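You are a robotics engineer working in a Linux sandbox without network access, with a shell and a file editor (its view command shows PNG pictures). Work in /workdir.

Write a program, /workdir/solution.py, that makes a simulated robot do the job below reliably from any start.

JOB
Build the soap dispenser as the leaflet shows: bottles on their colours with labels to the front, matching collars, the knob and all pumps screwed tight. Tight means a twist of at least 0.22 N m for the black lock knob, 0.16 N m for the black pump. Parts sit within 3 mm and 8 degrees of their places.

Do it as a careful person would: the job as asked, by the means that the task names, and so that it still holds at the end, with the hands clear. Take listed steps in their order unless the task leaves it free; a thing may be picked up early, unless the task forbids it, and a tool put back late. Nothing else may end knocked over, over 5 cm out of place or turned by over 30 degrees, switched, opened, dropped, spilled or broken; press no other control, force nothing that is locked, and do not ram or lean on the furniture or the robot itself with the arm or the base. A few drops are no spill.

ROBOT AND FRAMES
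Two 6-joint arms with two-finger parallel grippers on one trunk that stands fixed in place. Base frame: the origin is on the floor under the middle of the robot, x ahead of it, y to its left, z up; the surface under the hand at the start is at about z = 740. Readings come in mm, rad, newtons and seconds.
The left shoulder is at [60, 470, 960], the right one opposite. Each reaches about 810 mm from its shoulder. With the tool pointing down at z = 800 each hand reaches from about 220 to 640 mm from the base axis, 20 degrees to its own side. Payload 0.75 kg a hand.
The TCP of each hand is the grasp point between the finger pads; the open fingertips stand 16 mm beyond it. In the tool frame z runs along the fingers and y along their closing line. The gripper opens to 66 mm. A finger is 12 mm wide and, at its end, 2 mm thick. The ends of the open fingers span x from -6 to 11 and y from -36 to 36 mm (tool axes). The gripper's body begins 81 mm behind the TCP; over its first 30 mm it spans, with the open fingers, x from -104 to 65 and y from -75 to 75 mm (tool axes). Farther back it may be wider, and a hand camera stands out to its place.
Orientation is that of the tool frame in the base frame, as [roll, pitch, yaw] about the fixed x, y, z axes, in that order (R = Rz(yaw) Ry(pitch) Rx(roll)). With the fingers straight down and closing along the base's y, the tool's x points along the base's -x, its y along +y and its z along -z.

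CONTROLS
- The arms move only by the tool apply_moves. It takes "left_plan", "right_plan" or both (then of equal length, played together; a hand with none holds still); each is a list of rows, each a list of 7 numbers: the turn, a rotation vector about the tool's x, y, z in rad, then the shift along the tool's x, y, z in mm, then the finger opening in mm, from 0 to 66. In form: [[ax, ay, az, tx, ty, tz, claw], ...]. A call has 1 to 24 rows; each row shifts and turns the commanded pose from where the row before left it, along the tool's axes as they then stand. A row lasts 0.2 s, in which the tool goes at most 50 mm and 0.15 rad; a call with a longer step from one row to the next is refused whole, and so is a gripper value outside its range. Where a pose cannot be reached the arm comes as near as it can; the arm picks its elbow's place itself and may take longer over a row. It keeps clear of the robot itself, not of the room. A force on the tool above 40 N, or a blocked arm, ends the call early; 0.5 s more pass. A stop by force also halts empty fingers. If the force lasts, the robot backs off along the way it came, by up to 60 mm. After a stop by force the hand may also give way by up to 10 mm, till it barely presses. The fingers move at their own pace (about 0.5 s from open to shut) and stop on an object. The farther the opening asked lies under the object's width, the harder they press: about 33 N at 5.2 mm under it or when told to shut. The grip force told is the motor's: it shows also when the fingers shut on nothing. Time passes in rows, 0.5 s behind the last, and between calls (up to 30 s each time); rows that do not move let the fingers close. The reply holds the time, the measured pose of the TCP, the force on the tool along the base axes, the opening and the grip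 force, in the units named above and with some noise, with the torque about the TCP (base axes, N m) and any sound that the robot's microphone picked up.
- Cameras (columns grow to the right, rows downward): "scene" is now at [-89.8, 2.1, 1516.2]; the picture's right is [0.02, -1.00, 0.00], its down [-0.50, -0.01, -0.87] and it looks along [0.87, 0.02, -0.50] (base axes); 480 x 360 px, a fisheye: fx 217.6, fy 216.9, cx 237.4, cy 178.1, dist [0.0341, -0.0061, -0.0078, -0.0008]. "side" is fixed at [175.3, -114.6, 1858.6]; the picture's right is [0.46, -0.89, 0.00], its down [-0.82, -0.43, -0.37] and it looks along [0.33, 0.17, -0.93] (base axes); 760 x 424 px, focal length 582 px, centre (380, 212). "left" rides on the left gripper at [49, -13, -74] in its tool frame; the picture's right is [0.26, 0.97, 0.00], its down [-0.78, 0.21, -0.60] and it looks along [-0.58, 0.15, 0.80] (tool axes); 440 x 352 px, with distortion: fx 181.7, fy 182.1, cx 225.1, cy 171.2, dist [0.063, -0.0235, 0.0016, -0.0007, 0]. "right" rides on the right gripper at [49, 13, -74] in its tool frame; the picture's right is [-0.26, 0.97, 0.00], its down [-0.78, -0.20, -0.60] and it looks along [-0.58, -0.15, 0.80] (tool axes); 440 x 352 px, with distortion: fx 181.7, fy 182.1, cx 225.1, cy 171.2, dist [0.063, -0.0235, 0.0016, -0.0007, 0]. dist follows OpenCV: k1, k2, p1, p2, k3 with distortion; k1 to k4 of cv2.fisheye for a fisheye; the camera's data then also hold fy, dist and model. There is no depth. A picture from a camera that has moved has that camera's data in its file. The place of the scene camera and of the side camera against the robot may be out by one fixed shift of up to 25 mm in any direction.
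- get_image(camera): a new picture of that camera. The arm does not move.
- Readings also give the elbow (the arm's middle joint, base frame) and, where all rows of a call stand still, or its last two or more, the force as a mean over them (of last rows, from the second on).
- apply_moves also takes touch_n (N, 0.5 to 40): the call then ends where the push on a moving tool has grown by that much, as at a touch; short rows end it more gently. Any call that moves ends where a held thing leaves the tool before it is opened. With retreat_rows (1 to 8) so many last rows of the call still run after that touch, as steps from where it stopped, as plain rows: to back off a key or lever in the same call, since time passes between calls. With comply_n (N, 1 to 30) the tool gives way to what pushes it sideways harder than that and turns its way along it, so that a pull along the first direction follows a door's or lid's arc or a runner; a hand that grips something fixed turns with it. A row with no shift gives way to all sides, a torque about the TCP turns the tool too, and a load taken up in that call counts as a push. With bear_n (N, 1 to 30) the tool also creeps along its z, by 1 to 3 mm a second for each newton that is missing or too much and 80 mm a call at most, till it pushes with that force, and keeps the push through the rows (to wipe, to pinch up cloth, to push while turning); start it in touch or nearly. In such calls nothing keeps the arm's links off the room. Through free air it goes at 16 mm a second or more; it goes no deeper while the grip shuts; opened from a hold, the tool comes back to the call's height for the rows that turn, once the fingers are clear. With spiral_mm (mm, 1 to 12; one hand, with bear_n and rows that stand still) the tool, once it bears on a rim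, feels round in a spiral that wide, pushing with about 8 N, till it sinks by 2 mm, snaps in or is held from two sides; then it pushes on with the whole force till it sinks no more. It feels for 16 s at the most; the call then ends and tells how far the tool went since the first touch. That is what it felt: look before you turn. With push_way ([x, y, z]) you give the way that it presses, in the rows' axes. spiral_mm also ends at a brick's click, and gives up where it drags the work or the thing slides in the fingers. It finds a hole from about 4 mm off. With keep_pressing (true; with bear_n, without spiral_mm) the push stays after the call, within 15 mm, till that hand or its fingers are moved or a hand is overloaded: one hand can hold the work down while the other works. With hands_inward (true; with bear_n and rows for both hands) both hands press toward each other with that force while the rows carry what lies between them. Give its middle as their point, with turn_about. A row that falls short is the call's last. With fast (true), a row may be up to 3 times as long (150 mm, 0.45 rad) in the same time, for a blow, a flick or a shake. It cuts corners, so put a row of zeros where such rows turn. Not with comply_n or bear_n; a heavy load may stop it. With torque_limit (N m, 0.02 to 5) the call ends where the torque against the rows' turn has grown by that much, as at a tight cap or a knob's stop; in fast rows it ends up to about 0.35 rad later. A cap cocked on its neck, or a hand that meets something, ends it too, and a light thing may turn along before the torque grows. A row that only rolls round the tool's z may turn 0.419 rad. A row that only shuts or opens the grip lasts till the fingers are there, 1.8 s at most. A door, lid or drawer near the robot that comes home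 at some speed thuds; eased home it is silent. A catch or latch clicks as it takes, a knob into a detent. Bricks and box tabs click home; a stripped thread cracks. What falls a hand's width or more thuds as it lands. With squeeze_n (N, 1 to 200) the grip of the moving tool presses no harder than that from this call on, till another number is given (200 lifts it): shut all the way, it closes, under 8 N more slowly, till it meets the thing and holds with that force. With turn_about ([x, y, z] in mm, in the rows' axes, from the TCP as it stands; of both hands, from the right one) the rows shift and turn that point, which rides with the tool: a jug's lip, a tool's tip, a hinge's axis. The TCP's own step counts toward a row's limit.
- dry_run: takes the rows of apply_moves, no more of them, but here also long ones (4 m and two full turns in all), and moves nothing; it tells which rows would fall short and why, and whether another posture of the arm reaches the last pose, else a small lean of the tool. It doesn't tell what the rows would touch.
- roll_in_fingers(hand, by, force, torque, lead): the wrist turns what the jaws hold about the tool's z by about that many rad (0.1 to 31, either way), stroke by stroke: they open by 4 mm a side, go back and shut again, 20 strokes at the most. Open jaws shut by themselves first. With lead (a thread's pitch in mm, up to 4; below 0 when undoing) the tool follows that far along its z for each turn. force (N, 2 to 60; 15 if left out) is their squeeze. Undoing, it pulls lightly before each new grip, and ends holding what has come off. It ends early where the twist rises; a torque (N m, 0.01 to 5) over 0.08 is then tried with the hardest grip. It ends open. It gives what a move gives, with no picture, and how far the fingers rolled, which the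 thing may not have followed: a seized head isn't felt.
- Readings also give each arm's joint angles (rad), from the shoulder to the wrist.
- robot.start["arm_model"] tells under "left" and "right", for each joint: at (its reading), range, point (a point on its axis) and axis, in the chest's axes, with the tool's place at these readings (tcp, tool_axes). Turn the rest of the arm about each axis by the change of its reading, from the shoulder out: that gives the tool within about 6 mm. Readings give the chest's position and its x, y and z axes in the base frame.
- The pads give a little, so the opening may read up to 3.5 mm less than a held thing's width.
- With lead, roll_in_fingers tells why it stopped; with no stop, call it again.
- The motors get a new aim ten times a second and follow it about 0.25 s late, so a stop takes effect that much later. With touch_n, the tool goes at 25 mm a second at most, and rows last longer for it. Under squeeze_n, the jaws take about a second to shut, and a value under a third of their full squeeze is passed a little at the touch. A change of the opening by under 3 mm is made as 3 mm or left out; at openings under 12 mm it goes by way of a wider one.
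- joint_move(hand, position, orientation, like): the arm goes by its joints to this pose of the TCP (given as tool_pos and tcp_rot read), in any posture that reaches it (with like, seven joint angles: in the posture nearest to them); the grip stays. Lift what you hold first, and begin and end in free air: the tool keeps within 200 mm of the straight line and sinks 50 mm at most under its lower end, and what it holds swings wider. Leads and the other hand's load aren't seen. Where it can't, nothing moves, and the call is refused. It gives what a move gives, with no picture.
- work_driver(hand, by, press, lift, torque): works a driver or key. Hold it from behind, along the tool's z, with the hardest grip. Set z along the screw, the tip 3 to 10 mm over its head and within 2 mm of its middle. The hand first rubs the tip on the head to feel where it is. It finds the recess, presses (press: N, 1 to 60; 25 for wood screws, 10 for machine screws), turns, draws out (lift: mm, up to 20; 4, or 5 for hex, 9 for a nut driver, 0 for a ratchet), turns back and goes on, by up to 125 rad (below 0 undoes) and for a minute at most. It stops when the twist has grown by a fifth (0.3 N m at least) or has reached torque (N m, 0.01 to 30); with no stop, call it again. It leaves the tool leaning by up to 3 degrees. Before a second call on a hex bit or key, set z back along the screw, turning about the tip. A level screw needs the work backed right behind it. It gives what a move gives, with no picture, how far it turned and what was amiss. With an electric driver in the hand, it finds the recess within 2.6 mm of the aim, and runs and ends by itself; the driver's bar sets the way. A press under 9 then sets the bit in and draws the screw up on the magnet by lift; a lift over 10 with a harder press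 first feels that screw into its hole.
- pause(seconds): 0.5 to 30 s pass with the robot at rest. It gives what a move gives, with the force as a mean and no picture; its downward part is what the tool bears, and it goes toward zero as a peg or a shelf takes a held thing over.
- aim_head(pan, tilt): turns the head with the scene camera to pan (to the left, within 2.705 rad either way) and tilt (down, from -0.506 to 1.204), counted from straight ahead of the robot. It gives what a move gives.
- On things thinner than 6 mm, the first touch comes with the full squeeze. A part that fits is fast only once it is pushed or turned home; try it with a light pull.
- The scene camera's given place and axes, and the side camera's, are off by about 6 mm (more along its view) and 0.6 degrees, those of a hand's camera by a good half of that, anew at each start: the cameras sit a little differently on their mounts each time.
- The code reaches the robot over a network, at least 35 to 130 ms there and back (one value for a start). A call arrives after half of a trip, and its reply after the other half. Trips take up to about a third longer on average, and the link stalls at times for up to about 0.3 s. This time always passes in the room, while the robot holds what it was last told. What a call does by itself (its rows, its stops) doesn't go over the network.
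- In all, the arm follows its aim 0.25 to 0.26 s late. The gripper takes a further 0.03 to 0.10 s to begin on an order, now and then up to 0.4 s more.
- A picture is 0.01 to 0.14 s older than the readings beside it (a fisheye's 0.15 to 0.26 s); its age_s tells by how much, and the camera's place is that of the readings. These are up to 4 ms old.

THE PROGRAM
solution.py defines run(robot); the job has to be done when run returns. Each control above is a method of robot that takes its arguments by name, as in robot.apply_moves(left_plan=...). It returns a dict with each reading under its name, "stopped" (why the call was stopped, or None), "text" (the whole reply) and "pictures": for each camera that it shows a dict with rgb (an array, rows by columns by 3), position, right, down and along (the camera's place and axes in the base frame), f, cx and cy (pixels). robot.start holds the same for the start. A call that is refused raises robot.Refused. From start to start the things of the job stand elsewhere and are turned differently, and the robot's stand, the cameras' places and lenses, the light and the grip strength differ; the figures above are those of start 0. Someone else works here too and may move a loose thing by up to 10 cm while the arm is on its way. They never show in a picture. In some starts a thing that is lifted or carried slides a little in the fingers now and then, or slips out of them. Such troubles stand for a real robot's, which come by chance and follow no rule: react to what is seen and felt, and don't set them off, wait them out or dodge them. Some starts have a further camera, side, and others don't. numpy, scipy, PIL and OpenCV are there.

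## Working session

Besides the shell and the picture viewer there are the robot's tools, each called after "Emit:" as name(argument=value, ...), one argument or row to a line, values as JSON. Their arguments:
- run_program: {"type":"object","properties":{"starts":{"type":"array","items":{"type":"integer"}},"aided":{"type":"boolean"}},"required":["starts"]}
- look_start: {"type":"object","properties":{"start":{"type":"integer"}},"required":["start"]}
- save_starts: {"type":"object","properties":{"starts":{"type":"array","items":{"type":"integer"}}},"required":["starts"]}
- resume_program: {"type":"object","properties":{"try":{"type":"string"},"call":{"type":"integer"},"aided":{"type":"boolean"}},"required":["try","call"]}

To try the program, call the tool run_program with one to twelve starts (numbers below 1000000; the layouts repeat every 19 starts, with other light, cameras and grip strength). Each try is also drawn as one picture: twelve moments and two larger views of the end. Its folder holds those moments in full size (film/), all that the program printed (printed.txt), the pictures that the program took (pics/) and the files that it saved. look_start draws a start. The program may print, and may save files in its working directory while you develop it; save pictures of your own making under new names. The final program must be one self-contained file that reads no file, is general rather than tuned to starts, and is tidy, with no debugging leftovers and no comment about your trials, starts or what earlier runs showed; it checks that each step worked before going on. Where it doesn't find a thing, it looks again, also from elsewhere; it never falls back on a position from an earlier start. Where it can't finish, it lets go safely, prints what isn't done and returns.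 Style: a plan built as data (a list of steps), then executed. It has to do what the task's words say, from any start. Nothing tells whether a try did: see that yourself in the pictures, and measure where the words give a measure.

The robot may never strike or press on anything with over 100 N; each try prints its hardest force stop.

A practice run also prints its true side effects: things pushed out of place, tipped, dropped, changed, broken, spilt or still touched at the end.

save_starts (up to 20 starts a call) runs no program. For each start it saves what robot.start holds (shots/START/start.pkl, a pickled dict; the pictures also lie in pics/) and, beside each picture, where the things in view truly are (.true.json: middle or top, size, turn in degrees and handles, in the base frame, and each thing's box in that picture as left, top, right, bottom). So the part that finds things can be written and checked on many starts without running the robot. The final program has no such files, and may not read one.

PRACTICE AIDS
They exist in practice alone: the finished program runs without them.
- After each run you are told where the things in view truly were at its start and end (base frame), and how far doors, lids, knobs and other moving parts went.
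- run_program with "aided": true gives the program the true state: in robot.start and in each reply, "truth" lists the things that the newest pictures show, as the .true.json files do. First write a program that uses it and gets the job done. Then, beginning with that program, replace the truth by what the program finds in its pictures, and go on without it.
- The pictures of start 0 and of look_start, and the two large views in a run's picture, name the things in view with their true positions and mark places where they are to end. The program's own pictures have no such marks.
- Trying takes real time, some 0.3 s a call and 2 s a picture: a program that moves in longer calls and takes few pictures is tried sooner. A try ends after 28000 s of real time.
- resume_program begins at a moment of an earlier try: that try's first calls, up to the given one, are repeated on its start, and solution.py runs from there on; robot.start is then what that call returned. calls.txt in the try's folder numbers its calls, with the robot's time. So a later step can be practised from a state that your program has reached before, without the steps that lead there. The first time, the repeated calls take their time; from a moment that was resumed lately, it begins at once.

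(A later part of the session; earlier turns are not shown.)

```bash
cd /workdir; cat src/60_planning.py src/70_cell.py
```

```text
# ---------------------------------------------------------------- planning

HAND_BODY = np.array([*([0, y, -82, 24] for y in (-52, -26, 0, 26, 52)), [50, -11, -84, 16], [50, 11, -84, 16],
                      [-86, 0, -110, 35], [-45, 0, -115, 26], [0, 0, -130, 34], [0, 0, -170, 36], [0, 0, -205, 45]], float)
JOINT_SPARE = np.array([0.05, 0.06, 0.22, 0.1, 0.1, 0.1])
JOINT_EASE = np.array([0.3, 0.3, 0.45, 0.8, 0.5, 0.5])
STANDOFF = 75.0
CRUISE = TABLE + 160  # hands and loads travel above this level where they can
DETOUR = 3.2  # the cost of setting a part down to take it anew

Seats = namedtuple("Seats", "carrier poses rims")  # poses on the carrier; heights at which the part may catch on its way down
Move = namedtuple("Move", "cost arm handling grasp seats seat")


def hand_balls(opening):
    """Balls that fill the hand: their middles, their radii, and the gap wanted round each."""
    rise = np.array([1, 5, 10, 16, 24, 34, 46, 60, 74.0])
    half, radius = np.minimum(5.5 + 0.33 * rise, 26), np.minimum(1 + 0.215 * rise, 12)
    fingers = [np.c_[2 + across * (half - radius), side * (opening / 2 + 0.1 * rise + radius), 16 - rise, radius]
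               for side in (-1, 1) for across in (-1, 0, 1)]
    balls = np.vstack([*fingers, HAND_BODY])
    return balls[:, :3], balls[:, 3], np.clip(1.5 + 0.3 * (16 - balls[:, 2]), 2, 25)


def strain(arm, tools):
    """The cost of tool poses from the joints' nearness to their limits; infinite out of reach."""
    q = joints_for(arm.side, tools) - arm.offsets()
    room = np.minimum(q - JOINT_LOW, JOINT_HIGH - q)
    costs = np.sum(ramp(room - JOINT_SPARE, JOINT_EASE, 0) ** 2 + 5 * ramp(room, JOINT_SPARE, 0), -1)
    return np.where(room.min(-1) > 0, costs, np.inf)


def crowding(scenery, tools, opening):
    """The cost of tool poses from the hand's nearness to things; infinite where it would touch."""
    middles, radii, wanted = hand_balls(opening)
    ease = (scenery.gaps(apply_each(tools, middles), radii) / wanted).min(-1)
    return np.where(ease > 0, 4 * ramp(ease, 1, 0) ** 2 + 5 * ramp(ease, 0.25, 0), np.inf)


class Handling:
    """A way to hold a part: across a pinch point that lies depth beyond the TCP, at various yaws and leans."""

    def __init__(self, kind, width, opening, pinch, depth, leans, yaws=np.arange(24) * np.pi / 12, cost=0.0):
        self.width, self.opening, self.pinch, self.depth, self.leans = width, opening, np.array(pinch, float), depth, leans
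        grasps = np.array([self.grasp(yaw, lean) for lean in leans for yaw in yaws])
        middles, radii, _ = hand_balls(width + 3)
        clear = Scenery([fixture(kind, np.eye(4))]).gaps(apply_each(grasps, middles), radii, floor=-1e3).min(1) > 1
        self.grasps, self.costs = grasps[clear], np.repeat(cost + np.abs(leans) + (np.array(leans) < 0) * 0.2, len(yaws))[clear]

    def grasp(self, yaw, lean):
        R = pointing(yaw, lean)
        return frame(R, self.pinch + 4 * abs(lean) * UP - R @ [1.5, 0, self.depth])


CARRYING = {
    "plate": [Handling("plate", 31.8, 52, (0, 43, 2), 4.5, (-0.3, 0, 0.1, 0.2, 0.3, 0.4, 0.55, 0.7, 0.85),
                       (-np.pi / 2, np.pi / 2)),
              Handling("plate", 31.8, 52, (0, 40, 2), 10, (-0.12, -0.07, 0.05), (-np.pi / 2, np.pi / 2), 1.5),
              *(Handling("plate", 53.4, OPEN, (x, 0, 2), 6, (0, 0.15, 0.3, 0.45, 0.6), (0, np.pi), 1.5) for x in (-35, 35))],
    "knob": [Handling("knob", 28, 52, (0, 0, 10.5), 11, (-0.3, 0, 0.2, 0.4, 0.55, 0.7))],
    "pump": [Handling("pump", 32.8, 54, (0, 0, 10), 10, (-0.3, 0, 0.25, 0.5, 0.7)),
             Handling("pump", 32.8, 48, (0, 0, 7), 12, (-1.3, -1.15, -1.0, 0.85, 1.0, 1.15, 1.3), np.arange(36) * np.pi / 18),
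             Handling("pump", 11, 26, (0, 0, -21), 9, (-1.9, -1.57, -1.25, 1.25, 1.57, 1.9), cost=0.5)],
    **dict.fromkeys(BOTTLES, [Handling("blue bottle", 23.6, 50, (0, 0, 116), 7, (-0.3, 0, 0.2, 0.4, 0.6, 0.8)),
                              Handling("blue bottle", 52, OPEN, (0, 0, 58), 6, (-1.0, 0.8, 1.0, 1.2),
                                       np.arange(4) * np.pi / 2, 4.0)]),
    **dict.fromkeys(COLLARS, [Handling("blue collar", 39.4, 60, (0, 0, 5.5), 13, (-0.3, 0, 0.2, 0.4, 0.55))]),
}


def site_costs(arm, scenery, opening, grasps, seats):
    """For each seat and grasp, the cost of coming to the tool pose from behind and of rising from it."""
    tools = (seats.carrier.pose() @ seats.poses if seats.carrier else seats.poses)[:, None] @ grasps
    behind, above = within_reach(arm.side, backed(tools, STANDOFF)), lifted(tools, max(seats.rims, default=0) + 6)
    costs = strain(arm, tools) + 0.3 * strain(arm, behind) + 0.6 * strain(arm, above)
    for pose in arm.shunned:
        costs += 2 * ramp(norm(apply_each(tools, HAND_BODY[:, :3]) - apply(pose, HAND_BODY[:, :3])).max(-1), 70, 25)
    for poses in (tools, backed(tools, 30), behind, above) if scenery else ():
        reached = np.isfinite(costs)
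        if reached.any():
            costs[reached] += (1.0 if poses is tools else 0.3) * crowding(scenery, poses[reached], opening)
    return costs


def overhung(thing, pose):
    """How far a part at a pose has to come forward to be clear of the robot's platform above it."""
    return max(0.0, PLATFORM_EDGE + 12 - apply(pose, thing.shape.skin)[:, 0].min())


def spare_seats(cell, thing):
    """Where a part can be set down for a while: the plate on its rest, the others on the table, a pump also in the rack."""
    scenery, rack, rest, spares = cell.scenery(thing), cell.thing("rack"), cell.thing("rest"), []
    if thing.kind == "plate":
        poses = [rest.pose() @ frame(rz(yaw + skew)) @ frame(p=(0, y, REST_TOP))
                 for yaw in (0, np.pi) for skew in (-0.2, 0, 0.2) for y in (-20, 0, 19)]
        poses = [pose for pose in poses if overhung(thing, pose) < 13]
        scenery = cell.scenery(thing, rest)
    else:
        grid, room, rests = (40, 60, LYING_PUMPS[::3]) if thing.kind == "pump" else (20, 30, headings(8))
        spots = np.mgrid[220:641:grid, -480:321:grid, 0:1].reshape(3, -1).T
        spots = spots[scenery.gaps(spots + (TABLE + 8) * UP, cap=room, floor=0) >= room]
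        poses = [shifted(pose, spot) for spot in spots
                 if cv2.pointPolygonTest(cell.ground, spot[:2].tolist(), True) > 10 for pose in rests]
    if poses:
        poses = np.array(poses)
        spares.append(Seats(None, poses[scenery.gaps(apply_each(poses, thing.shape.skin[::3]), cap=10, floor=0).min(1) > 8], ()))
    if thing.kind == "pump":
        holes = [hole for hole in np.array([(x, 0, RACK_TOP) for x in RACK_HOLES])
                 if scenery.gaps(apply(rack.pose(), [hole + 15 * UP]))[0] > 5]
        spares.append(Seats(rack, np.array([frame(rz(k * np.pi / 6), hole) for hole in holes for k in range(12)]), (94, 23)))
    return [spare for spare in spares if len(spare.poses)]


def plan_move(cell, thing, seats, detours=True, obstacles=()):
    """The best way to bring a part to its seats: straight there, or first to a spare seat from which that is easier."""
    arms, scenery = cell.arms.values(), cell.scenery(thing, more=obstacles)

    def costs(arm, handling, grasps, places, checked=True):
        return site_costs(arm, checked and scenery, handling.opening, grasps, places)

    def holds_at(places):
        """Arms and grasps that serve at one of the places, with their costs."""
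        options = [(arm, handling, handling.costs + costs(arm, handling, handling.grasps, places).min(0) + 0.7 * arm.parked)
                   for arm in arms for handling in CARRYING[thing.kind]]
        least = min(cost.min() for _, _, cost in options) + 2 * DETOUR
        return [(arm, handling, handling.grasps[cost < least], cost[cost < least])
                for arm, handling, cost in options if cost.min() < least]

    def least_costs(holds, places, checked):
        return np.min([(cost + costs(arm, handling, grasps, places, checked)).min(1) for arm, handling, grasps, cost in holds], 0)

    def cheapest(places, extra):
        tables = [(cost + costs(arm, handling, grasps, places) + extra, arm, handling, grasps)
                  for arm, handling, grasps, cost in starts]
        table, arm, handling, grasps = min(tables, key=lambda entry: entry[0].min())
        seat, grasp = np.unravel_index(table.argmin(), table.shape)
        return Move(table.min(), arm, handling, grasps[grasp], places, places.poses[seat])

    starts = [(arm, thing.handling, (inverse(thing.pose()) @ arm.pose())[None], 0) for arm in arms if thing.carrier is arm.hand]
    starts = starts or holds_at(Seats(None, thing.pose()[None], (94 if thing.carrier or thing.kind == "pump" else 0,)))
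    if not starts:
        return Move(np.inf, *[None] * 5)
    best = cheapest(seats, 0)
    ends = detours and best.cost > DETOUR and holds_at(seats)
    for spare in spare_seats(cell, thing) if ends else ():
        poses = spare.carrier.pose() @ spare.poses if spare.carrier else spare.poses
        squeeze = 2 * ramp(scenery.gaps(apply_each(poses, thing.shape.skin), floor=0).min(1), 30, 10) * (not spare.carrier)
        chosen = np.argsort(least_costs(starts, spare, False) + squeeze + least_costs(ends, spare, False))[:30]
        spare = spare._replace(poses=spare.poses[chosen])
        best = min(best, cheapest(spare, (DETOUR + squeeze[chosen] + least_costs(ends, spare, True))[:, None]),
                   key=lambda move: move.cost)
    return best


def path_rows(side, path):
    """How many rows each stretch of a joint path takes, and the tool's poses along it."""
    poses = np.array([forward(side, q) for q in path])
    cosines = (np.einsum("kij,kij->k", poses[1:, :3, :3], poses[:-1, :3, :3]) - 1) / 2
    rows = [norm(np.diff(poses[:, :3, 3], axis=0)) / 38, np.arccos(np.clip(cosines, -1, 1)) / 0.135,
            np.abs(np.diff(path, axis=0)).max(1) / 0.16]
    return np.max(rows, 0) + 1e-6, poses


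def bulk(arm, held):
    """Balls that fill a hand and its load: their middles in the tool's frame, and their radii."""
    middles, radii, _ = hand_balls(max(arm.width(), arm.claw))
    load = apply(inverse(arm.pose()) @ held.pose(), held.shape.skin) if held else np.zeros((0, 3))
    return np.vstack([middles, load]), np.r_[radii, np.zeros(len(load))]


def route(arm, scenery, goal, held):
    """Joint waypoints to a goal that keep the hand and its load clear."""
    middles, radii = bulk(arm, held)

    def leg(a, b, tight_ends):
        rows, poses = path_rows(arm.side, np.linspace(a, b, int(np.abs(b - a).max() / 0.07) + 4))
        balls = apply_each(poses, middles)
        gaps = scenery.gaps(balls, radii, 35.0).min(1)
        sideways = norm(np.diff(poses[:, :2, 3], axis=0)) / 38
        low = ramp((balls[1:, :, 2] - radii).min(1), CRUISE, CRUISE - 40) @ sideways
        at_ends = [max(gaps[end], -3.0) if end else gaps[end] for end in tight_ends]
        lack = min([10.0, *(gap - 0.3 * abs(gap) - 0.5 for gap in at_ends)]) - gaps.min()
        return rows.sum() + 1.5 * low + 25 * ramp(gaps[1:], 35, 0) ** 2 @ rows + 300 * (lack > 0) + 1e4 * (lack > 4)

    def stops_near(q):
        pose = forward(arm.side, q)
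        inward = unit((shoulder(arm.side) - pose[:3, 3]) * [1, 1, 0])
        poses = [shifted(pose, up * UP + back * inward)
                 for up in (40, 90, 150) for back in (0, 60, 140) if pose[2, 3] + up < 1120]
        stops = [joints_for(arm.side, pose) for pose in (*poses, backed(pose, 60))]
        stops += [q - (0, up, 0, 0, 0, 0) for up in (0.15, 0.3)]
        return [q] + [stop for stop in stops if within_limits(stop - arm.offsets())]

    start, end = arm.joints(), joints_for(arm.side, within_reach(arm.side, goal))
    starts = [(leg(start, stop, [0]), stop) for stop in stops_near(start)]
    ends = [(leg(stop, end, [-1]), stop) for stop in stops_near(end)]
    pairs = sorted(((a + b + np.abs(p - q).max() / 0.16, a + b, p, q) for a, p in starts for b, q in ends),
                   key=lambda pair: pair[0])
    best = 1e4, None
    for least, so_far, p, q in pairs:
        if least < best[0]:
            cost = so_far + leg(p, q, [0] * (p is start) + [-1] * (q is end))
            best = min(best, (cost, [start, p, q, end]), key=lambda option: option[0])
    if best[1] is None:
        raise NoWay("there is no clear way for the arm")
    return best[1]


def timed(side, waypoints):
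    """One joint position for each row along waypoints, eased at both ends."""
    path = np.vstack([np.linspace(a, b, 12) for a, b in zip(waypoints, waypoints[1:])])
    times = np.r_[0, np.cumsum(path_rows(side, path)[0])]
    paces = np.r_[0.35, 0.7, np.ones(max(int(times[-1] - 1.0), 0)), 0.7, 0.35]
    moments = np.cumsum(paces) / paces.sum() * times[-1]
    return np.transpose([np.interp(moments, times, joint) for joint in path.T])


def viewpoints(arm, scenery, points, yaw=None, facing=None, distances=(170, 240, 310)):
    """Tool poses from which the hand's camera sees points well, with their costs, best first."""
    middle, view = points.mean(0), arm.camera.last_open_view
    bearing = np.arctan2(*(middle - shoulder(arm.side))[[1, 0]])
    turns, leans, backs = np.array([(turn, lean, back) for turn in np.arange(-7, 8) * 0.35
                                    for lean in (-0.25, 0.0, 0.25, 0.5, 0.75) for back in distances]).T
    axes = np.array([frame(pointing(bearing + turn, lean), middle) for turn, lean in zip(turns, leans)])
    tools = backed(axes, backs[:, None])
    tools = np.vstack([tools, shifted(tools, tools[:, :3, 0] * backs[:, None] * 0.6)])
    eyes = tools @ inverse(arm.pose()) @ arm.camera.pose()
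    local = (points - eyes[:, None, :3, 3]) @ eyes[:, :3, :3]
    shown = (view.pick(view.clear, view.through_lens(local)) > 0) & (local[..., 2] > 40)
    costs = 0.5 * strain(arm, tools) + 6 * (1 - shown.mean(1)) + norm(eyes[:, :3, 3] - middle) / 300
    costs += 0.1 * np.abs(joints_for(arm.side, tools) - arm.joints()).max(1) + 2 * ramp(tools[:, 2, 3], CRUISE + 30, CRUISE - 30)
    if yaw is not None:
        costs += np.tile(np.abs(turns - yaw * SIDE[arm.side]), 2)
    if facing is not None:
        costs += 8 * ramp(unit(eyes[:, :3, 3] - middle) @ facing, 0.5, 0.1)
    best = [k for k in np.argsort(costs)[:25] if costs[k] < np.inf]
    for k in best:
        depths = scenery.first_hits(eyes[k, :3, 3], points)[1]
        hidden = shown[k] & (depths < norm(points - eyes[k, :3, 3]) - 30)
        costs[k] += 6 * np.mean(hidden) + 2 * crowding(scenery, tools[k], OPEN + 20)
    return sorted(((costs[k], arm, tools[k]) for k in best if costs[k] < np.inf), key=lambda option: option[0])


# ---------------------------------------------------------------- looking and moving

LARGE = ("leaflet", "rack", *BOTTLES, "stand")
SMALL = ("plate", *COLLARS, "pump", "pump", "pump", "knob")
SURVEY_VIEWS = [("right", 470, -540, 0.0), ("right", 330, -300, 1.2), ("right", 500, -280, -0.6), ("right", 380, -70, 0.3),
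                ("left", 300, 330, 0.6), ("left", 500, 300, -0.9), ("left", 340, 60, 1.2), ("left", 480, 60, 0.0)]


def patch(x, y, reach):
    """Points on a square of the table."""
    return np.mgrid[-1:1:5j, -1:1:5j, 0:1].reshape(3, -1).T * reach + [x, y, TABLE + 15]


class Cell:
    """The robot, and what it knows of the things on the table."""

    def __init__(self, robot):
        self.link, self.belief = Link(robot), Belief()
        self.arms = {side: Arm(self.link, side, self.belief) for side in SIDE}
        self.head, self.tried, self.ground, self.unseen = Camera(self.belief), None, None, list(SURVEY_VIEWS)
        self.things = [Thing(self.belief, kind) for kind in ("room", "rest", *LARGE, *SMALL)]
        self.thing("room").put(np.eye(4), SURE)
        for arm in self.arms.values():
            self.view_from(arm, robot.start["pictures"][arm.side])

    def thing(self, kind):
        return next(thing for thing in self.things if thing.kind == kind)

    def held_by(self, arm):
        return next((thing for thing in self.things if thing.known and thing.carrier is arm.hand), None)

    def scenery(self, *without, more=()):
        """What a hand has to keep clear of; a wall may stand close beyond the outermost things."""
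        things = [thing for thing in self.things if thing.known and not thing.held]
        ys = [thing.pose()[1, 3] for thing in things]
        walls = [fixture("wall", frame(p=(0, y, 0))) for y in (min(-725, min(ys) - 150), max(725, max(ys) + 150))]
        return Scenery([thing for thing in (*things, *walls, *more) if thing not in without])

    def view_from(self, arm, picture):
        arm.hand.note_posture()
        view = View(picture, arm.camera, arm.hand, arm.width())
        if arm.width() > OPEN - 1:
            arm.camera.mounted = arm.camera.mounted or fit_mount(view, self.belief)
            arm.camera.last_open_view = view
        return view

    def look_over(self):
        """Seeks the large things with the head's camera."""
        picture = self.link.call("get_image", camera="scene")["pictures"]["scene"]
        self.head.mount(picture, SCENE_CAMERA_DOUBT)
        view = View(picture, self.head)
        found = [thing for thing in map(self.thing, LARGE) if not thing.known and search(view, thing, self.things, self.belief)]
        fit(view, found, self.things, self.belief)
        for thing in found:
            thing.doubt(0.4 * STANDING)

    def look(self, arm, seeking=()):
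        """Brings the belief up to date from a picture of the hand's camera; gives the things that it confirms."""
        view = self.view_from(arm, self.link.call("get_image", camera=arm.side)["pictures"][arm.side])
        for thing in self.things:
            thing.sightings *= thing.found
            if thing.fixed and thing.carrier and thing.kind not in THREADS:
                self.belief.fade(thing.part, 0.7, 0.7 * SEATED)
        seen = observe(view, self.things, self.belief)
        for thing, (match, size) in seen.items():
            if match > 0.5 or size > 30 and (view.is_near(thing) or not thing.proven):
                asked = 0.65 if thing in seeking and thing.kind == "pump" else 0.35 if thing.proven or thing.held else 0.5
                thing.astray = match < asked and not thing.fixed
        missing = [thing for thing in self.things
                   if thing.kind in LOOKOUTS and (thing.astray and thing in seen or thing in seeking)]
        new = [thing for thing, (match, size) in seen.items()
               if thing.held and match < 0.65 and size > 30 and search(view, thing, self.things, self.belief, so_far=match)]
        failed = set()
        for thing in missing:
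            if thing.kind not in failed and not thing.found and not thing.held:
                near = None if thing in seeking else thing.pose()[:3, 3]
                new.append(thing) if search(view, thing, self.things, self.belief, near) else failed.add(thing.kind)
        if new:
            seen.update(fit(view, new, self.things, self.belief))
        if self.thing("plate") in new and not self.thing("rest").known:
            self.thing("rest").put(lifted(self.thing("plate").pose(), -REST_TOP), SURE, self.thing("plate"))
        confirmed = [thing for thing, (match, size) in seen.items() if match > 0.5 and size >= 12]
        for thing in confirmed:
            thing.sightings += 1
            if thing.kind in LABELLED and not thing.fixed:
                note_label(view, thing, Scenery(self.things))
            if thing.kind == "pump" and not thing.held and view.is_near(thing, 320):
                note_spout(view, thing, self.things)
        return confirmed

    def park(self, arm):
        if not arm.parked:
            self.move(arm, frame(pointing(0.6 * SIDE[arm.side]), (250, -580 * SIDE[arm.side], 1060)))
            arm.parked = True

    def travel(self, arm, goal):
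        """Takes a hand to a goal through free air, with the other arm out of the way."""
        for other in self.arms.values():
            if other is not arm:
                self.park(other)
        arm.parked = False
        self.move(arm, goal)

    def move(self, arm, goal):
        arm.take_command()
        if not arm.follow(timed(arm.side, route(arm, self.scenery(), goal, self.held_by(arm)))):
            raise Trouble(f"the {arm.side} arm was stopped on its way")

    def look_at(self, points, sides=tuple(SIDE), seeking=(), **wishes):
        """Looks at points from the best viewpoint of the given arms."""
        options = [(cost + 0.7 * arm.parked, arm, tool) for side in sides if not self.held_by(self.arms[side])
                   for cost, arm, tool in viewpoints(self.arms[side], self.scenery(), points, **wishes)[:3]]
        for _, arm, tool in sorted(options, key=lambda option: option[0]):
            arm.claw = OPEN
            with contextlib.suppress(NoWay):
                self.travel(arm, tool)
                return self.look(arm, seeking)
        return []

    def confirm(self, thing, arm):
        """Makes sure that a thing is where it is believed to be, from the hand's place or else from others."""
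        if thing in self.look(arm):
            return
        for yaw in (None, 1.0, -1.0):
            if thing in self.look_at(apply(thing.pose(), thing.shape.skin[::7]), [arm.side], yaw=yaw):
                return
        thing.astray = True
        raise Trouble(f"the {thing.kind} is not where it should be")

    def look_from_behind(self, arm):
        """Draws a leaning hand back till its camera takes in what lies below it, looks, and returns."""
        tool, (middles, radii) = arm.pose(), bulk(arm, self.held_by(arm))
        for rise in (30, 70, 110, 150):
            behind = shifted(tool, rise * UP - 100 * unit(tool[:3, 2] * [1, 1, 0]))
            if strain(arm, behind) < np.inf and self.scenery().gaps(apply(behind, middles), radii).min() > 15:
                self.move(arm, behind)
                self.look(arm)
                self.move(arm, tool)
                return

    def inspect(self, thing):
        """Looks at a thing closely, from three sides."""
        for yaw in (0.0, 1.0, -1.0):
            self.look_at(apply(thing.pose(), thing.shape.skin[::7]), seeking=[thing], yaw=yaw, distances=(130, 170))

    def seek(self, thing):
        """Looks over the table, spot by spot and from several sides, till a thing is found and a second look bears that out."""
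        rack = self.thing("rack")
        hints = [thing.pose()[:3, 3]] if thing.known or thing.fallen else []
        if thing.kind == "pump" and rack.known:
            hints += [apply(rack.pose(), (x, 0, 0)) for x in (-150, 150, 0)]
        spots = [np.array([x, y, TABLE]) for x in (270, 430, 590) for y in range(-600, 601, 200)]
        spots = hints + sorted(spots, key=lambda spot: min(norm(spot - hint) for hint in hints or [spots[3]]))
        views = [(spot, yaw) for spot in hints for yaw in (0.0, 1.2, -1.2)]
        views += [(spot, yaw) for yaw in (0.0, 1.2) for spot in spots]
        for spot, yaw in views:
            if thing.found and not thing.proven:
                thing.astray = thing not in self.look_at(apply(thing.pose(), thing.shape.skin[::7]), yaw=yaw)
            if thing.proven:
                return
            self.look_at(patch(*spot[:2], 90), seeking=[thing], yaw=yaw)
        if not thing.found:
            raise Impasse(f"the {thing.kind} was not found")

    def seek_label(self, bottle):
        """Looks at a bottle's unseen faces till the label's face is known."""
        for attempt in range(5):
            if bottle.shape is LABELLED[bottle.kind]:
                return
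            faces = [bottle.pose() @ frame(rz(k * np.pi / 2)) for k in range(4) if bottle.label_votes[k] > -0.6]
            faces = sorted(faces or [bottle.pose()], key=lambda face: -face[0, 1])
            face = faces[attempt // 2 % len(faces)]
            self.look_at(apply(face, LABEL_POINTS), facing=-face[:3, 1] @ rz(0.5 * (attempt % 2)))
        if bottle.shape is not LABELLED[bottle.kind]:
            raise Trouble(f"the label of the {bottle.kind} was not found")
```

```bash
cd /workdir; cat src/80_steps.py
```

```text
# ---------------------------------------------------------------- taking and putting

HOVER = 8.0
HEMMED_IN = 8.0  # the cost of a grip from which a part had better lie elsewhere
PECKS = 18


def survey(cell, step):
    """Finds every thing of the job, and with that the offsets of both arms."""
    cell.link.call("aim_head", pan=0.0, tilt=0.95)
    for arm in cell.arms.values():
        cell.park(arm)
    cell.look_over()
    while cell.unseen:
        side, x, y, yaw = cell.unseen.pop(0)
        cell.look_at(patch(x, y, 130), [side], cell.things, yaw=yaw, distances=(240, 310))
    for thing in cell.things:
        if thing.kind in LOOKOUTS and thing.kind != "leaflet":
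            cell.seek(thing)
    feet = np.vstack([apply(thing.pose(), thing.shape.skin) for thing in cell.things if thing.kind in LOOKOUTS and thing.known])
    cell.ground = cv2.convexHull(feet[feet[:, 2] < TABLE + 20, :2].astype(np.float32))
    return True


def aim(cell, arm, goal, point, within):
    """Moves and looks by turns till a point of the tool hovers a short dip above a goal that follows the belief."""
    for _ in range(3):
        arm.settle(goal(), point, 4.0, HOVER, 4.0)
        cell.look(arm)
        off, turn = arm.miss(goal(), point)
        if off < 5 and turn < 0.03:
            break
    arm.settle(goal(), point, within, HOVER, 4.0)


def holds(arm, thing):
    return abs(arm.width() + 1 - thing.handling.width) < 4.5


def lift(arm, thing, rise):
    """Raises a part that has just been gripped; one that lies under the robot's platform is drawn out first."""
    tool, under = arm.pose(), overhung(thing, thing.pose())
    if under:
        tool = shifted(tool, (under, 0, 7))
        if not arm.follow(arm.line(lifted(arm.pose(), 7), 10.0) + arm.line(tool, 10.0, lifted(arm.pose(), 7)), free=False):
            return False
    return arm.go(within_reach(arm.side, lifted(tool, rise)), 15.0, free=False)


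def take(cell, thing, move):
    """Comes at a part from behind the grasp, looking as it goes, grips it and lifts it."""
    if move.cost == np.inf:
        cell.inspect(thing)
        raise Trouble(f"no hand can get at the {thing.kind}")
    arm, handling, grasp, planned = move.arm, move.handling, move.grasp, thing.pose() @ move.grasp

    def check_place():
        distance, turn = apart(thing.pose() @ grasp, planned)
        if thing.astray or distance > 20 or turn > 0.25 or thing.shape is SHAPES[thing.kind] and thing.kind in LABELLED:
            raise Trouble(f"the {thing.kind} is not as it was seen")

    def short_of_it(distance):
        """A leaning hand keeps a little above its line, as it may sag."""
        return lifted(backed(thing.pose() @ grasp, distance), 7 * norm(planned[:2, 2]))

    arm.claw, thing.handling, cell.tried = handling.opening, handling, (arm, planned)
    cell.travel(arm, within_reach(arm.side, short_of_it(STANDOFF)))
    if thing not in cell.look(arm):
        thing.astray = True
    check_place()
    if not arm.go(short_of_it(8), 16.0):
        thing.doubt(thing.slack)
        raise Trouble(f"the hand was stopped short of the {thing.kind}")
    cell.look(arm)
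    check_place()
    gripped = arm.reach(thing.pose() @ grasp, handling.depth, 1.5) and arm.grip(0) and holds(arm, thing)
    if thing.carrier:
        thing.carrier.doubt(JOSTLED)
    if not gripped:
        thing.doubt(thing.slack)
        raise Trouble(f"the fingers missed the {thing.kind}")
    for other in cell.things:
        if other.carrier is thing:
            other.put(other.pose(), SURE)
    rise = 110 if thing.carrier or thing.kind == "pump" else 45
    aside = apply(inverse(arm.pose()) @ thing.pose(), handling.pinch)[1] * arm.pose()[:3, 1]
    thing.put(shifted(thing.pose(), -aside), GRIPPED, arm.hand)
    if not lift(arm, thing, rise):
        raise Trouble(f"the {thing.kind} did not come up")
    cell.look(arm)
    if thing.astray:
        raise Trouble(f"the {thing.kind} is not seen in the fingers")


def lower(arm, point, rim, spacing):
    """Dips a point of the tool past a rim's level, pecking along a spiral where the part catches; tells whether it got past."""
    goal = forward(arm.side, arm.dipped(arm.joints(), point, rim))
    for _ in range(2):
        if arm.level(point) > rim + 5:
            arm.dip(point, rim + 2.5, free=True)
    if arm.level(point) > rim - 2.5:
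        arm.dip(point, rim - 8)
    caught = np.inf
    for k in range(1, PECKS):
        caught = min(caught, arm.level(point))
        if caught < rim - 2.5 or arm.width() < 3:
            break
        arm.dip(point, caught + 5, free=True)
        aside = shifted(goal, spacing * k ** 0.5 * rz(2.4 * k)[:, 0])
        aside = spun(aside, apply(goal, point), 0.008 * k ** 0.5 * np.sin(1.7 * k))
        arm.dip(point, caught - 8, first=[arm.trimmed(aside, point)] * 2)
    return arm.level(point) < rim - 2.5


def put(cell, thing, move):
    """Lowers a held part past each rim onto its seat, and lets go of it."""
    arm, carrier, rims = move.arm, move.seats.carrier, move.seats.rims

    def seat():
        return carrier.pose() @ move.seat if carrier else move.seat

    def height():
        return thing.pose()[2, 3] - seat()[2, 3]

    def check_grip():
        if not holds(arm, thing):
            raise Trouble(f"the {thing.kind} slipped out of the fingers")

    def goal(above):
        """The tool's pose that has the part above its seat, as long as the part hangs about as planned."""
        tool = lifted(seat(), above) @ inverse(thing.pose()) @ arm.pose()
        check_grip()
        if thing.astray or apart(tool, seat() @ move.grasp)[1] > 0.25 or strain(arm, tool) == np.inf:
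            raise Trouble(f"the {thing.kind} has shifted in the fingers")
        return tool

    cell.tried, thing.bound_for, thing.turned, thing.wrings = (arm, goal(0)), carrier and (carrier, move.seat), 0.0, 0
    cell.travel(arm, shifted(goal(0), (overhung(thing, seat()), 0, max(rims, default=0) + 18)))
    thing.doubt(0.5 * GRIPPED)
    shown = cell.look(arm)
    if carrier and not any(carrier in (other, other.carrier) for other in shown):
        cell.look_from_behind(arm)
    if carrier and carrier.astray or apart(goal(0), cell.tried[1])[0] > 35:
        raise Trouble(f"the place for the {thing.kind} is not as it was seen")
    for passed, rim in zip((np.inf, *rims), rims):
        depth = (rims[-1] - rim) * (thing.kind == "pump")
        for attempt in range(3):
            check_grip()
            point = apply(inverse(arm.pose()) @ thing.pose(), (0, 0, depth))
            if attempt or passed > rim + 15:
                aim(cell, arm, lambda: goal(rim), point, 1.5 if depth else 0.5)
                check_grip()
            if lower(arm, point, seat()[2, 3] + rim + depth, 2.0 if depth else 0.65):
                break
            arm.dip(point, arm.level(point) + HOVER, free=True)
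            thing.doubt(0.5 * GRIPPED)
        else:
            raise Trouble(f"the {thing.kind} catches on its way down")
    point = apply(inverse(arm.pose()), thing.pose()[:3, 3])
    if height() > 8:
        arm.go(goal(2), 5.0, free=False)
    if height() > 1:
        arm.dip(point, seat()[2, 3] - 7)
    check_grip()
    thing.doubt(0.5 * GRIPPED)
    cell.look(arm)
    if height() > 4.5 or thing.pose()[:3, 2] @ seat()[:3, 2] < np.cos(0.2):
        raise Trouble(f"the {thing.kind} does not go all the way down")
    slack = PERCHED if carrier else STANDING if upright(seat()) else LYING
    if carrier:
        thing.put(seat(), SET_DOWN, carrier)
        carrier.doubt(JOSTLED)
    else:
        thing.put(shifted(seat(), (thing.pose() - seat())[:3, 3] * [1, 1, 0]), 0.4 * slack)
    thing.slack = slack
    arm.let_go(thing.handling.opening, 50)
    cell.confirm(thing, arm)


def set_aside(cell, thing):
    """Sets a held part down on a spare seat; where it hangs too askew for that, or is not seen, it is lowered there as it is."""
    arm, spares = cell.arms[thing.carrier.side], spare_seats(cell, thing)
    for move in (plan_move(cell, thing, spare, False) for spare in spares):
        if move.cost < np.inf and not thing.astray:
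            return put(cell, thing, move)
    spots = np.vstack([spare.poses[:, :3, 3] for spare in spares if not spare.carrier] or [[*thing.pose()[:2, 3], TABLE]])
    spot = spots[np.argmin(norm(spots - thing.pose()[:3, 3]))]
    goal = shifted(arm.pose(), spot - [*thing.pose()[:2, 3], apply(thing.pose(), thing.shape.skin)[:, 2].min()])
    cell.travel(arm, lifted(goal, 40))
    arm.go(within_reach(arm.side, goal), 10.0, free=False)
    thing.lose()
    arm.let_go(thing.handling.opening, 50)


def seated(thing, seats):
    """Where a part lies on one of the seats, that seat turned as the part is; else None."""
    error = inverse(seats.carrier.pose() @ seats.poses[0]) @ thing.pose()
    turn = norm(turn_of(error[:3, :3])) if len(seats.poses) == 1 else np.arccos(min(error[2, 2], 1))
    if norm(error[:2, 3]) < 4.5 and -10 < error[2, 3] < 3.5 and turn < np.radians(6):
        return thing.pose() @ inverse(error) @ frame(rz(heading(error) * (len(seats.poses) > 1)))
    return None


def fit_part(cell, step):
    """Tells whether a part is in its place on the stand; if not, brings it there, or to a spare seat on its way."""
    stand = cell.thing("stand")
    yaws = [0.0] if step.kind in (*LABELLED, "plate") else np.arange(12) * np.pi / 6
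    seats = Seats(stand, np.array([frame(rz(yaw), step.place) for yaw in yaws]), step.rims)
    loose = [thing for thing in cell.things if thing.kind == step.kind and not thing.fixed]
    thing = min(loose, key=lambda thing: (not thing.held, thing.found, thing.carrier is not stand, thing.carrier is None))
    cell.seek(stand)
    if not thing.held:
        cell.seek(thing)
        if thing.kind in LABELLED:
            cell.seek_label(thing)
        if seated(thing, seats) is not None:
            thing.put(seated(thing, seats), SEATED + TURNED * [0, 0, thing.kind == "pump", 0, 0, 0], stand)
            thing.fixed = stand.fixed = True
            return True
        take(cell, thing, plan_move(cell, thing, seats))
    move = plan_move(cell, thing, seats)
    put(cell, thing, move) if move.cost < np.inf and not thing.astray else set_aside(cell, thing)
    return False


def make_room(cell, step):
    """Tells whether the finished dispenser would leave each lying pump within reach; if not, moves one of them aside."""
    def grip(thing, *obstacles):
        return plan_move(cell, thing, Seats(None, thing.pose()[None], ()), False, obstacles)

    dispenser = fixture("dispenser", cell.thing("stand").pose())
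    for thing in cell.things:
        if thing.kind == step.kind and not thing.carrier and (not thing.found or grip(thing, dispenser).cost > HEMMED_IN):
            cell.seek(thing)
            cell.inspect(thing)
            cell.seek(thing)
            if grip(thing, dispenser).cost > grip(thing).cost + HEMMED_IN:
                take(cell, thing, grip(thing))
        if thing.held:
            set_aside(cell, thing)
            return False
    return True


# ---------------------------------------------------------------- screwing

# The part's height when it is down; the grip's height on it, its depth beyond the TCP, its width and the opening for it;
# mm a turn; the rad till the thread has surely caught and till the part is down, and the N m asked then; how far from level
# the closing line may get in a stroke.
Thread = namedtuple("Thread", "down pinch depth width opening pitch catch turn twist slant")
THREADS = {"knob": Thread(PLATE_TOP, 10.5, 11.0, 28.0, 46.0, 1.25, 1.5, 37.2, 0.22, 0.26),
           "pump": Thread(NECK_TOP - 14, 38.0, 7.0, 23.0, OPEN, 3.0, 0.0, 12.7, 0.16, 0.29)}
STROKE_LEANS = (0.0, 0.07, 0.14, 0.21, 0.28, 0.36, 0.45, 0.55, 0.65)
CATCHING_SLANT = 0.08  # more would tip a part off a thread that has not caught yet
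SPOUT_CLEAR = 0.8  # shutting fingers push a spout aside till it is within this angle of the middle between them


def screwing_pose(thing, yaw, lean):
    """Where the tool grips a screwed part; slanting fingers keep higher, off what lies under it."""
    R, thread, (x, y, z) = turned(lean) @ pointing(yaw), THREADS[thing.kind], thing.pose()[:3, 3]
    z = max(z, TABLE + thread.down + 8 * abs(R[2, 1])) + thread.pinch + 4 * norm(lean)
    return frame(R, [x, y, z] - thread.depth * R[:, 2])


def plan_strokes(cell, thing, slant):
    """The arm and the lean (a turn off the upright) that allow the best strokes, and the yaws at which these end and begin."""
    scenery, thread, options = cell.scenery(thing), THREADS[thing.kind], []
    for arm in cell.arms.values():
        bearing = np.arctan2(*(thing.pose()[:3, 3] - shoulder(arm.side))[[1, 0]])
        yaws = bearing + np.arange(-60, 61) * 0.05
        for lean in np.outer(STROKE_LEANS, -rz(bearing)[:, 1]):
            tools = np.array([screwing_pose(thing, yaw, lean) for yaw in yaws])
            costs = np.maximum(strain(arm, tools), crowding(scenery, tools, thread.opening + 4))
            usable = (costs < 1.9) & (np.abs(tools[:, 2, 1]) < slant)
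            for a, b in np.flatnonzero(np.diff(np.r_[0, usable, 0])).reshape(-1, 2):
                merit = (yaws[b - 1] - yaws[a]) * (1 - norm(lean)) * (1 - 0.1 * arm.parked)
                options.append((merit, arm, lean, yaws[a], yaws[b - 1]))
    best = max(options, key=lambda option: option[0], default=[0])
    if best[0] > 0.1:
        return best[1:]
    if slant < thread.slant:
        return plan_strokes(cell, thing, 2 * slant)
    raise Trouble(f"no hand can turn the {thing.kind}")


def stroke_start(thing, last, first):
    """The earliest yaw at which the fingers can shut beside a pump's spout, and how far they turn the pump on in doing so."""
    if thing.kind != "pump":
        return first, 0.0
    ahead = np.clip((np.pi - first + last) / 2 + 0.2, 0.45, SPOUT_CLEAR)
    behind = np.clip(np.pi - first + last + 0.2 - ahead, 0.45, 1.15)
    lead = (first - heading(thing.pose()) + np.pi / 2 + behind) % np.pi - behind
    return first - max(0.0, lead - ahead), max(0.0, -lead - SPOUT_CLEAR)


class Stroke:
    """A clockwise turn of a hand round a screwed part, made by the last joint alone; shoulder and elbow yield to the thread."""

    def __init__(self, arm, thing):
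        self.arm, self.thing, self.joints, self.width, self.asked = arm, thing, arm.joints(), arm.width(), 0.0

    def on(self, angle, pace=0.4, **options):
        angles = np.linspace(self.asked, self.asked + angle, int(abs(angle) / pace - 1e-6) + 2)[1:]
        start = np.r_[self.joints[0], self.arm.joints()[1:3], self.joints[3:]]
        free = self.arm.follow([start + np.r_[np.zeros(5), SIDE[self.arm.side] * a] for a in angles], free=False, **options)
        self.asked = angles[-1] if free else self.made()
        return free

    def made(self):
        return SIDE[self.arm.side] * (self.arm.joints() - self.joints)[5]

    def turn(self):
        """How far the part has turned: as far as the closing line, seen from above."""
        first, last = (heading(tool @ frame(rz(np.pi / 2))) for tool in (forward(self.arm.side, self.joints), self.arm.pose()))
        return self.made() + wrap(first - last - self.made())

    def twist(self):
        return self.arm.twist_about(self.thing.pose()[:3, 3])

    def holds(self):
        """Whether the part is between the fingers, and not rolling out of them."""
        width = THREADS[self.thing.kind].width - 1
        return abs(self.arm.width() - width) < 4.5 and self.arm.width() > min(self.width, width) - 1.5

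    def wring(self, span, idle):
        """Adds twist in small steps; tells whether it has come to what is asked, with less to spare after the fingers slipped."""
        twists, needed = [], THREADS[self.thing.kind].twist + max(0.0, 0.05 - 0.02 * self.thing.wrings)
        while self.asked < span and len(twists) < 12 and self.holds():
            self.on(0.03)
            twists.append(self.twist() - idle)
            if twists[-1] > needed + 0.07 or sum(twists[-3:]) > 3 * needed:
                return self.holds()
        self.thing.wrings += sum(sorted(twists)[-3:]) > 2 * needed
        return False


def grip_head(cell, arm, thing, lean, last, first):
    """Looks at a screwed part and grips it for a stroke; gives the stroke's yaw, and how far the grip has turned the part."""
    seen, thread = thing in cell.look(arm), THREADS[thing.kind]
    yaw, pushed = stroke_start(thing, last, first)
    if not arm.reach(screwing_pose(thing, yaw, lean), thread.depth):
        raise Trouble(f"the fingers did not get round the {thing.kind}")
    if arm.grip(0) < 3 and not seen:
        thing.lose()
        raise Trouble(f"the {thing.kind} has come off")
    if not Stroke(arm, thing).holds():
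        raise Trouble(f"the fingers missed the {thing.kind}")
    if thing.turned < 0.5 * thread.turn:
        arm.dip((0, 0, thread.depth), arm.level((0, 0, thread.depth)) - 2)
    return yaw, pushed


def screw(cell, thing, slant, enough):
    """Makes strokes till a part has turned far enough or takes the twist; tells whether it takes it."""
    stand, thread = cell.thing("stand"), THREADS[thing.kind]
    arm, lean, last, first = plan_strokes(cell, thing, slant)
    stopped_at = None
    for _ in range(int(3 * thread.turn / (first - last)) + 6):
        arm.claw, yaw = thread.opening, stroke_start(thing, last, first)[0]
        if stopped_at is None:
            cell.travel(arm, backed(screwing_pose(thing, yaw, lean), 45))
        else:
            Stroke(arm, thing).on(stopped_at - yaw)
        yaw, pushed = grip_head(cell, arm, thing, lean, last, first)
        stroke, span = Stroke(arm, thing), yaw - last
        brisk = np.clip(thread.turn - 0.7 - thing.turned - pushed, 0, span)
        free = brisk < 0.05 or stroke.on(brisk, min(0.4, span / 3), torque_limit=1.3 * thread.twist + 0.7 * norm(lean))
        if free and brisk > 0.3:
            arm.idle_twists.append(stroke.twist())
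        idle = np.clip(np.median(arm.idle_twists), 0.02, 0.16)
        while free and stroke.asked < span - 0.05 and stroke.holds() and stroke.twist() - idle < 0.65 * thread.twist:
            free = stroke.on(min(span - stroke.asked, 0.5), 0.06, torque_limit=0.8 * thread.twist + 0.15 * norm(lean))
        stiff = not free or not stroke.holds() or stroke.twist() - idle >= 0.65 * thread.twist
        tight = stiff and stroke.wring(span + 0.1, idle)
        turn = stroke.turn() + pushed
        thing.turned, thing.spout_votes = thing.turned + turn, 0.0
        thing.put(spun(lifted(thing.pose(), -turn * thread.pitch / (2 * np.pi)), thing.pose()[:3, 3], -turn), TURNED, stand)
        stand.doubt(JOSTLED)
        stopped_at = None if stiff or thing.turned > enough else yaw - stroke.made()
        arm.let_go(thread.opening, 50 if stopped_at is None else 38 * (thing.kind == "pump"))
        if tight or thing.turned > enough:
            cell.look(arm)
            return tight
    raise Trouble(f"the {thing.kind} does not turn on")


def tighten(cell, step):
    """Screws the part at a place down and tells that it is tight; one that has come off is first brought back."""
    thread, place = THREADS[step.kind], apply(cell.thing("stand").pose(), step.place)
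    things = [thing for thing in cell.things
              if thing.kind == step.kind and thing.fixed and norm(thing.pose()[:3, 3] - place) < 30]
    if not things:
        fit_part(cell, step)
        return False
    if things[0].turned < thread.catch:
        screw(cell, things[0], CATCHING_SLANT, thread.catch)
    if not screw(cell, things[0], thread.slant, thread.turn + 10):
        raise Trouble(f"the {step.kind} does not get tight")
    if things[0].turned < 0.8 * thread.turn:
        raise Trouble(f"the {step.kind} jams before it is down")
    return True
```

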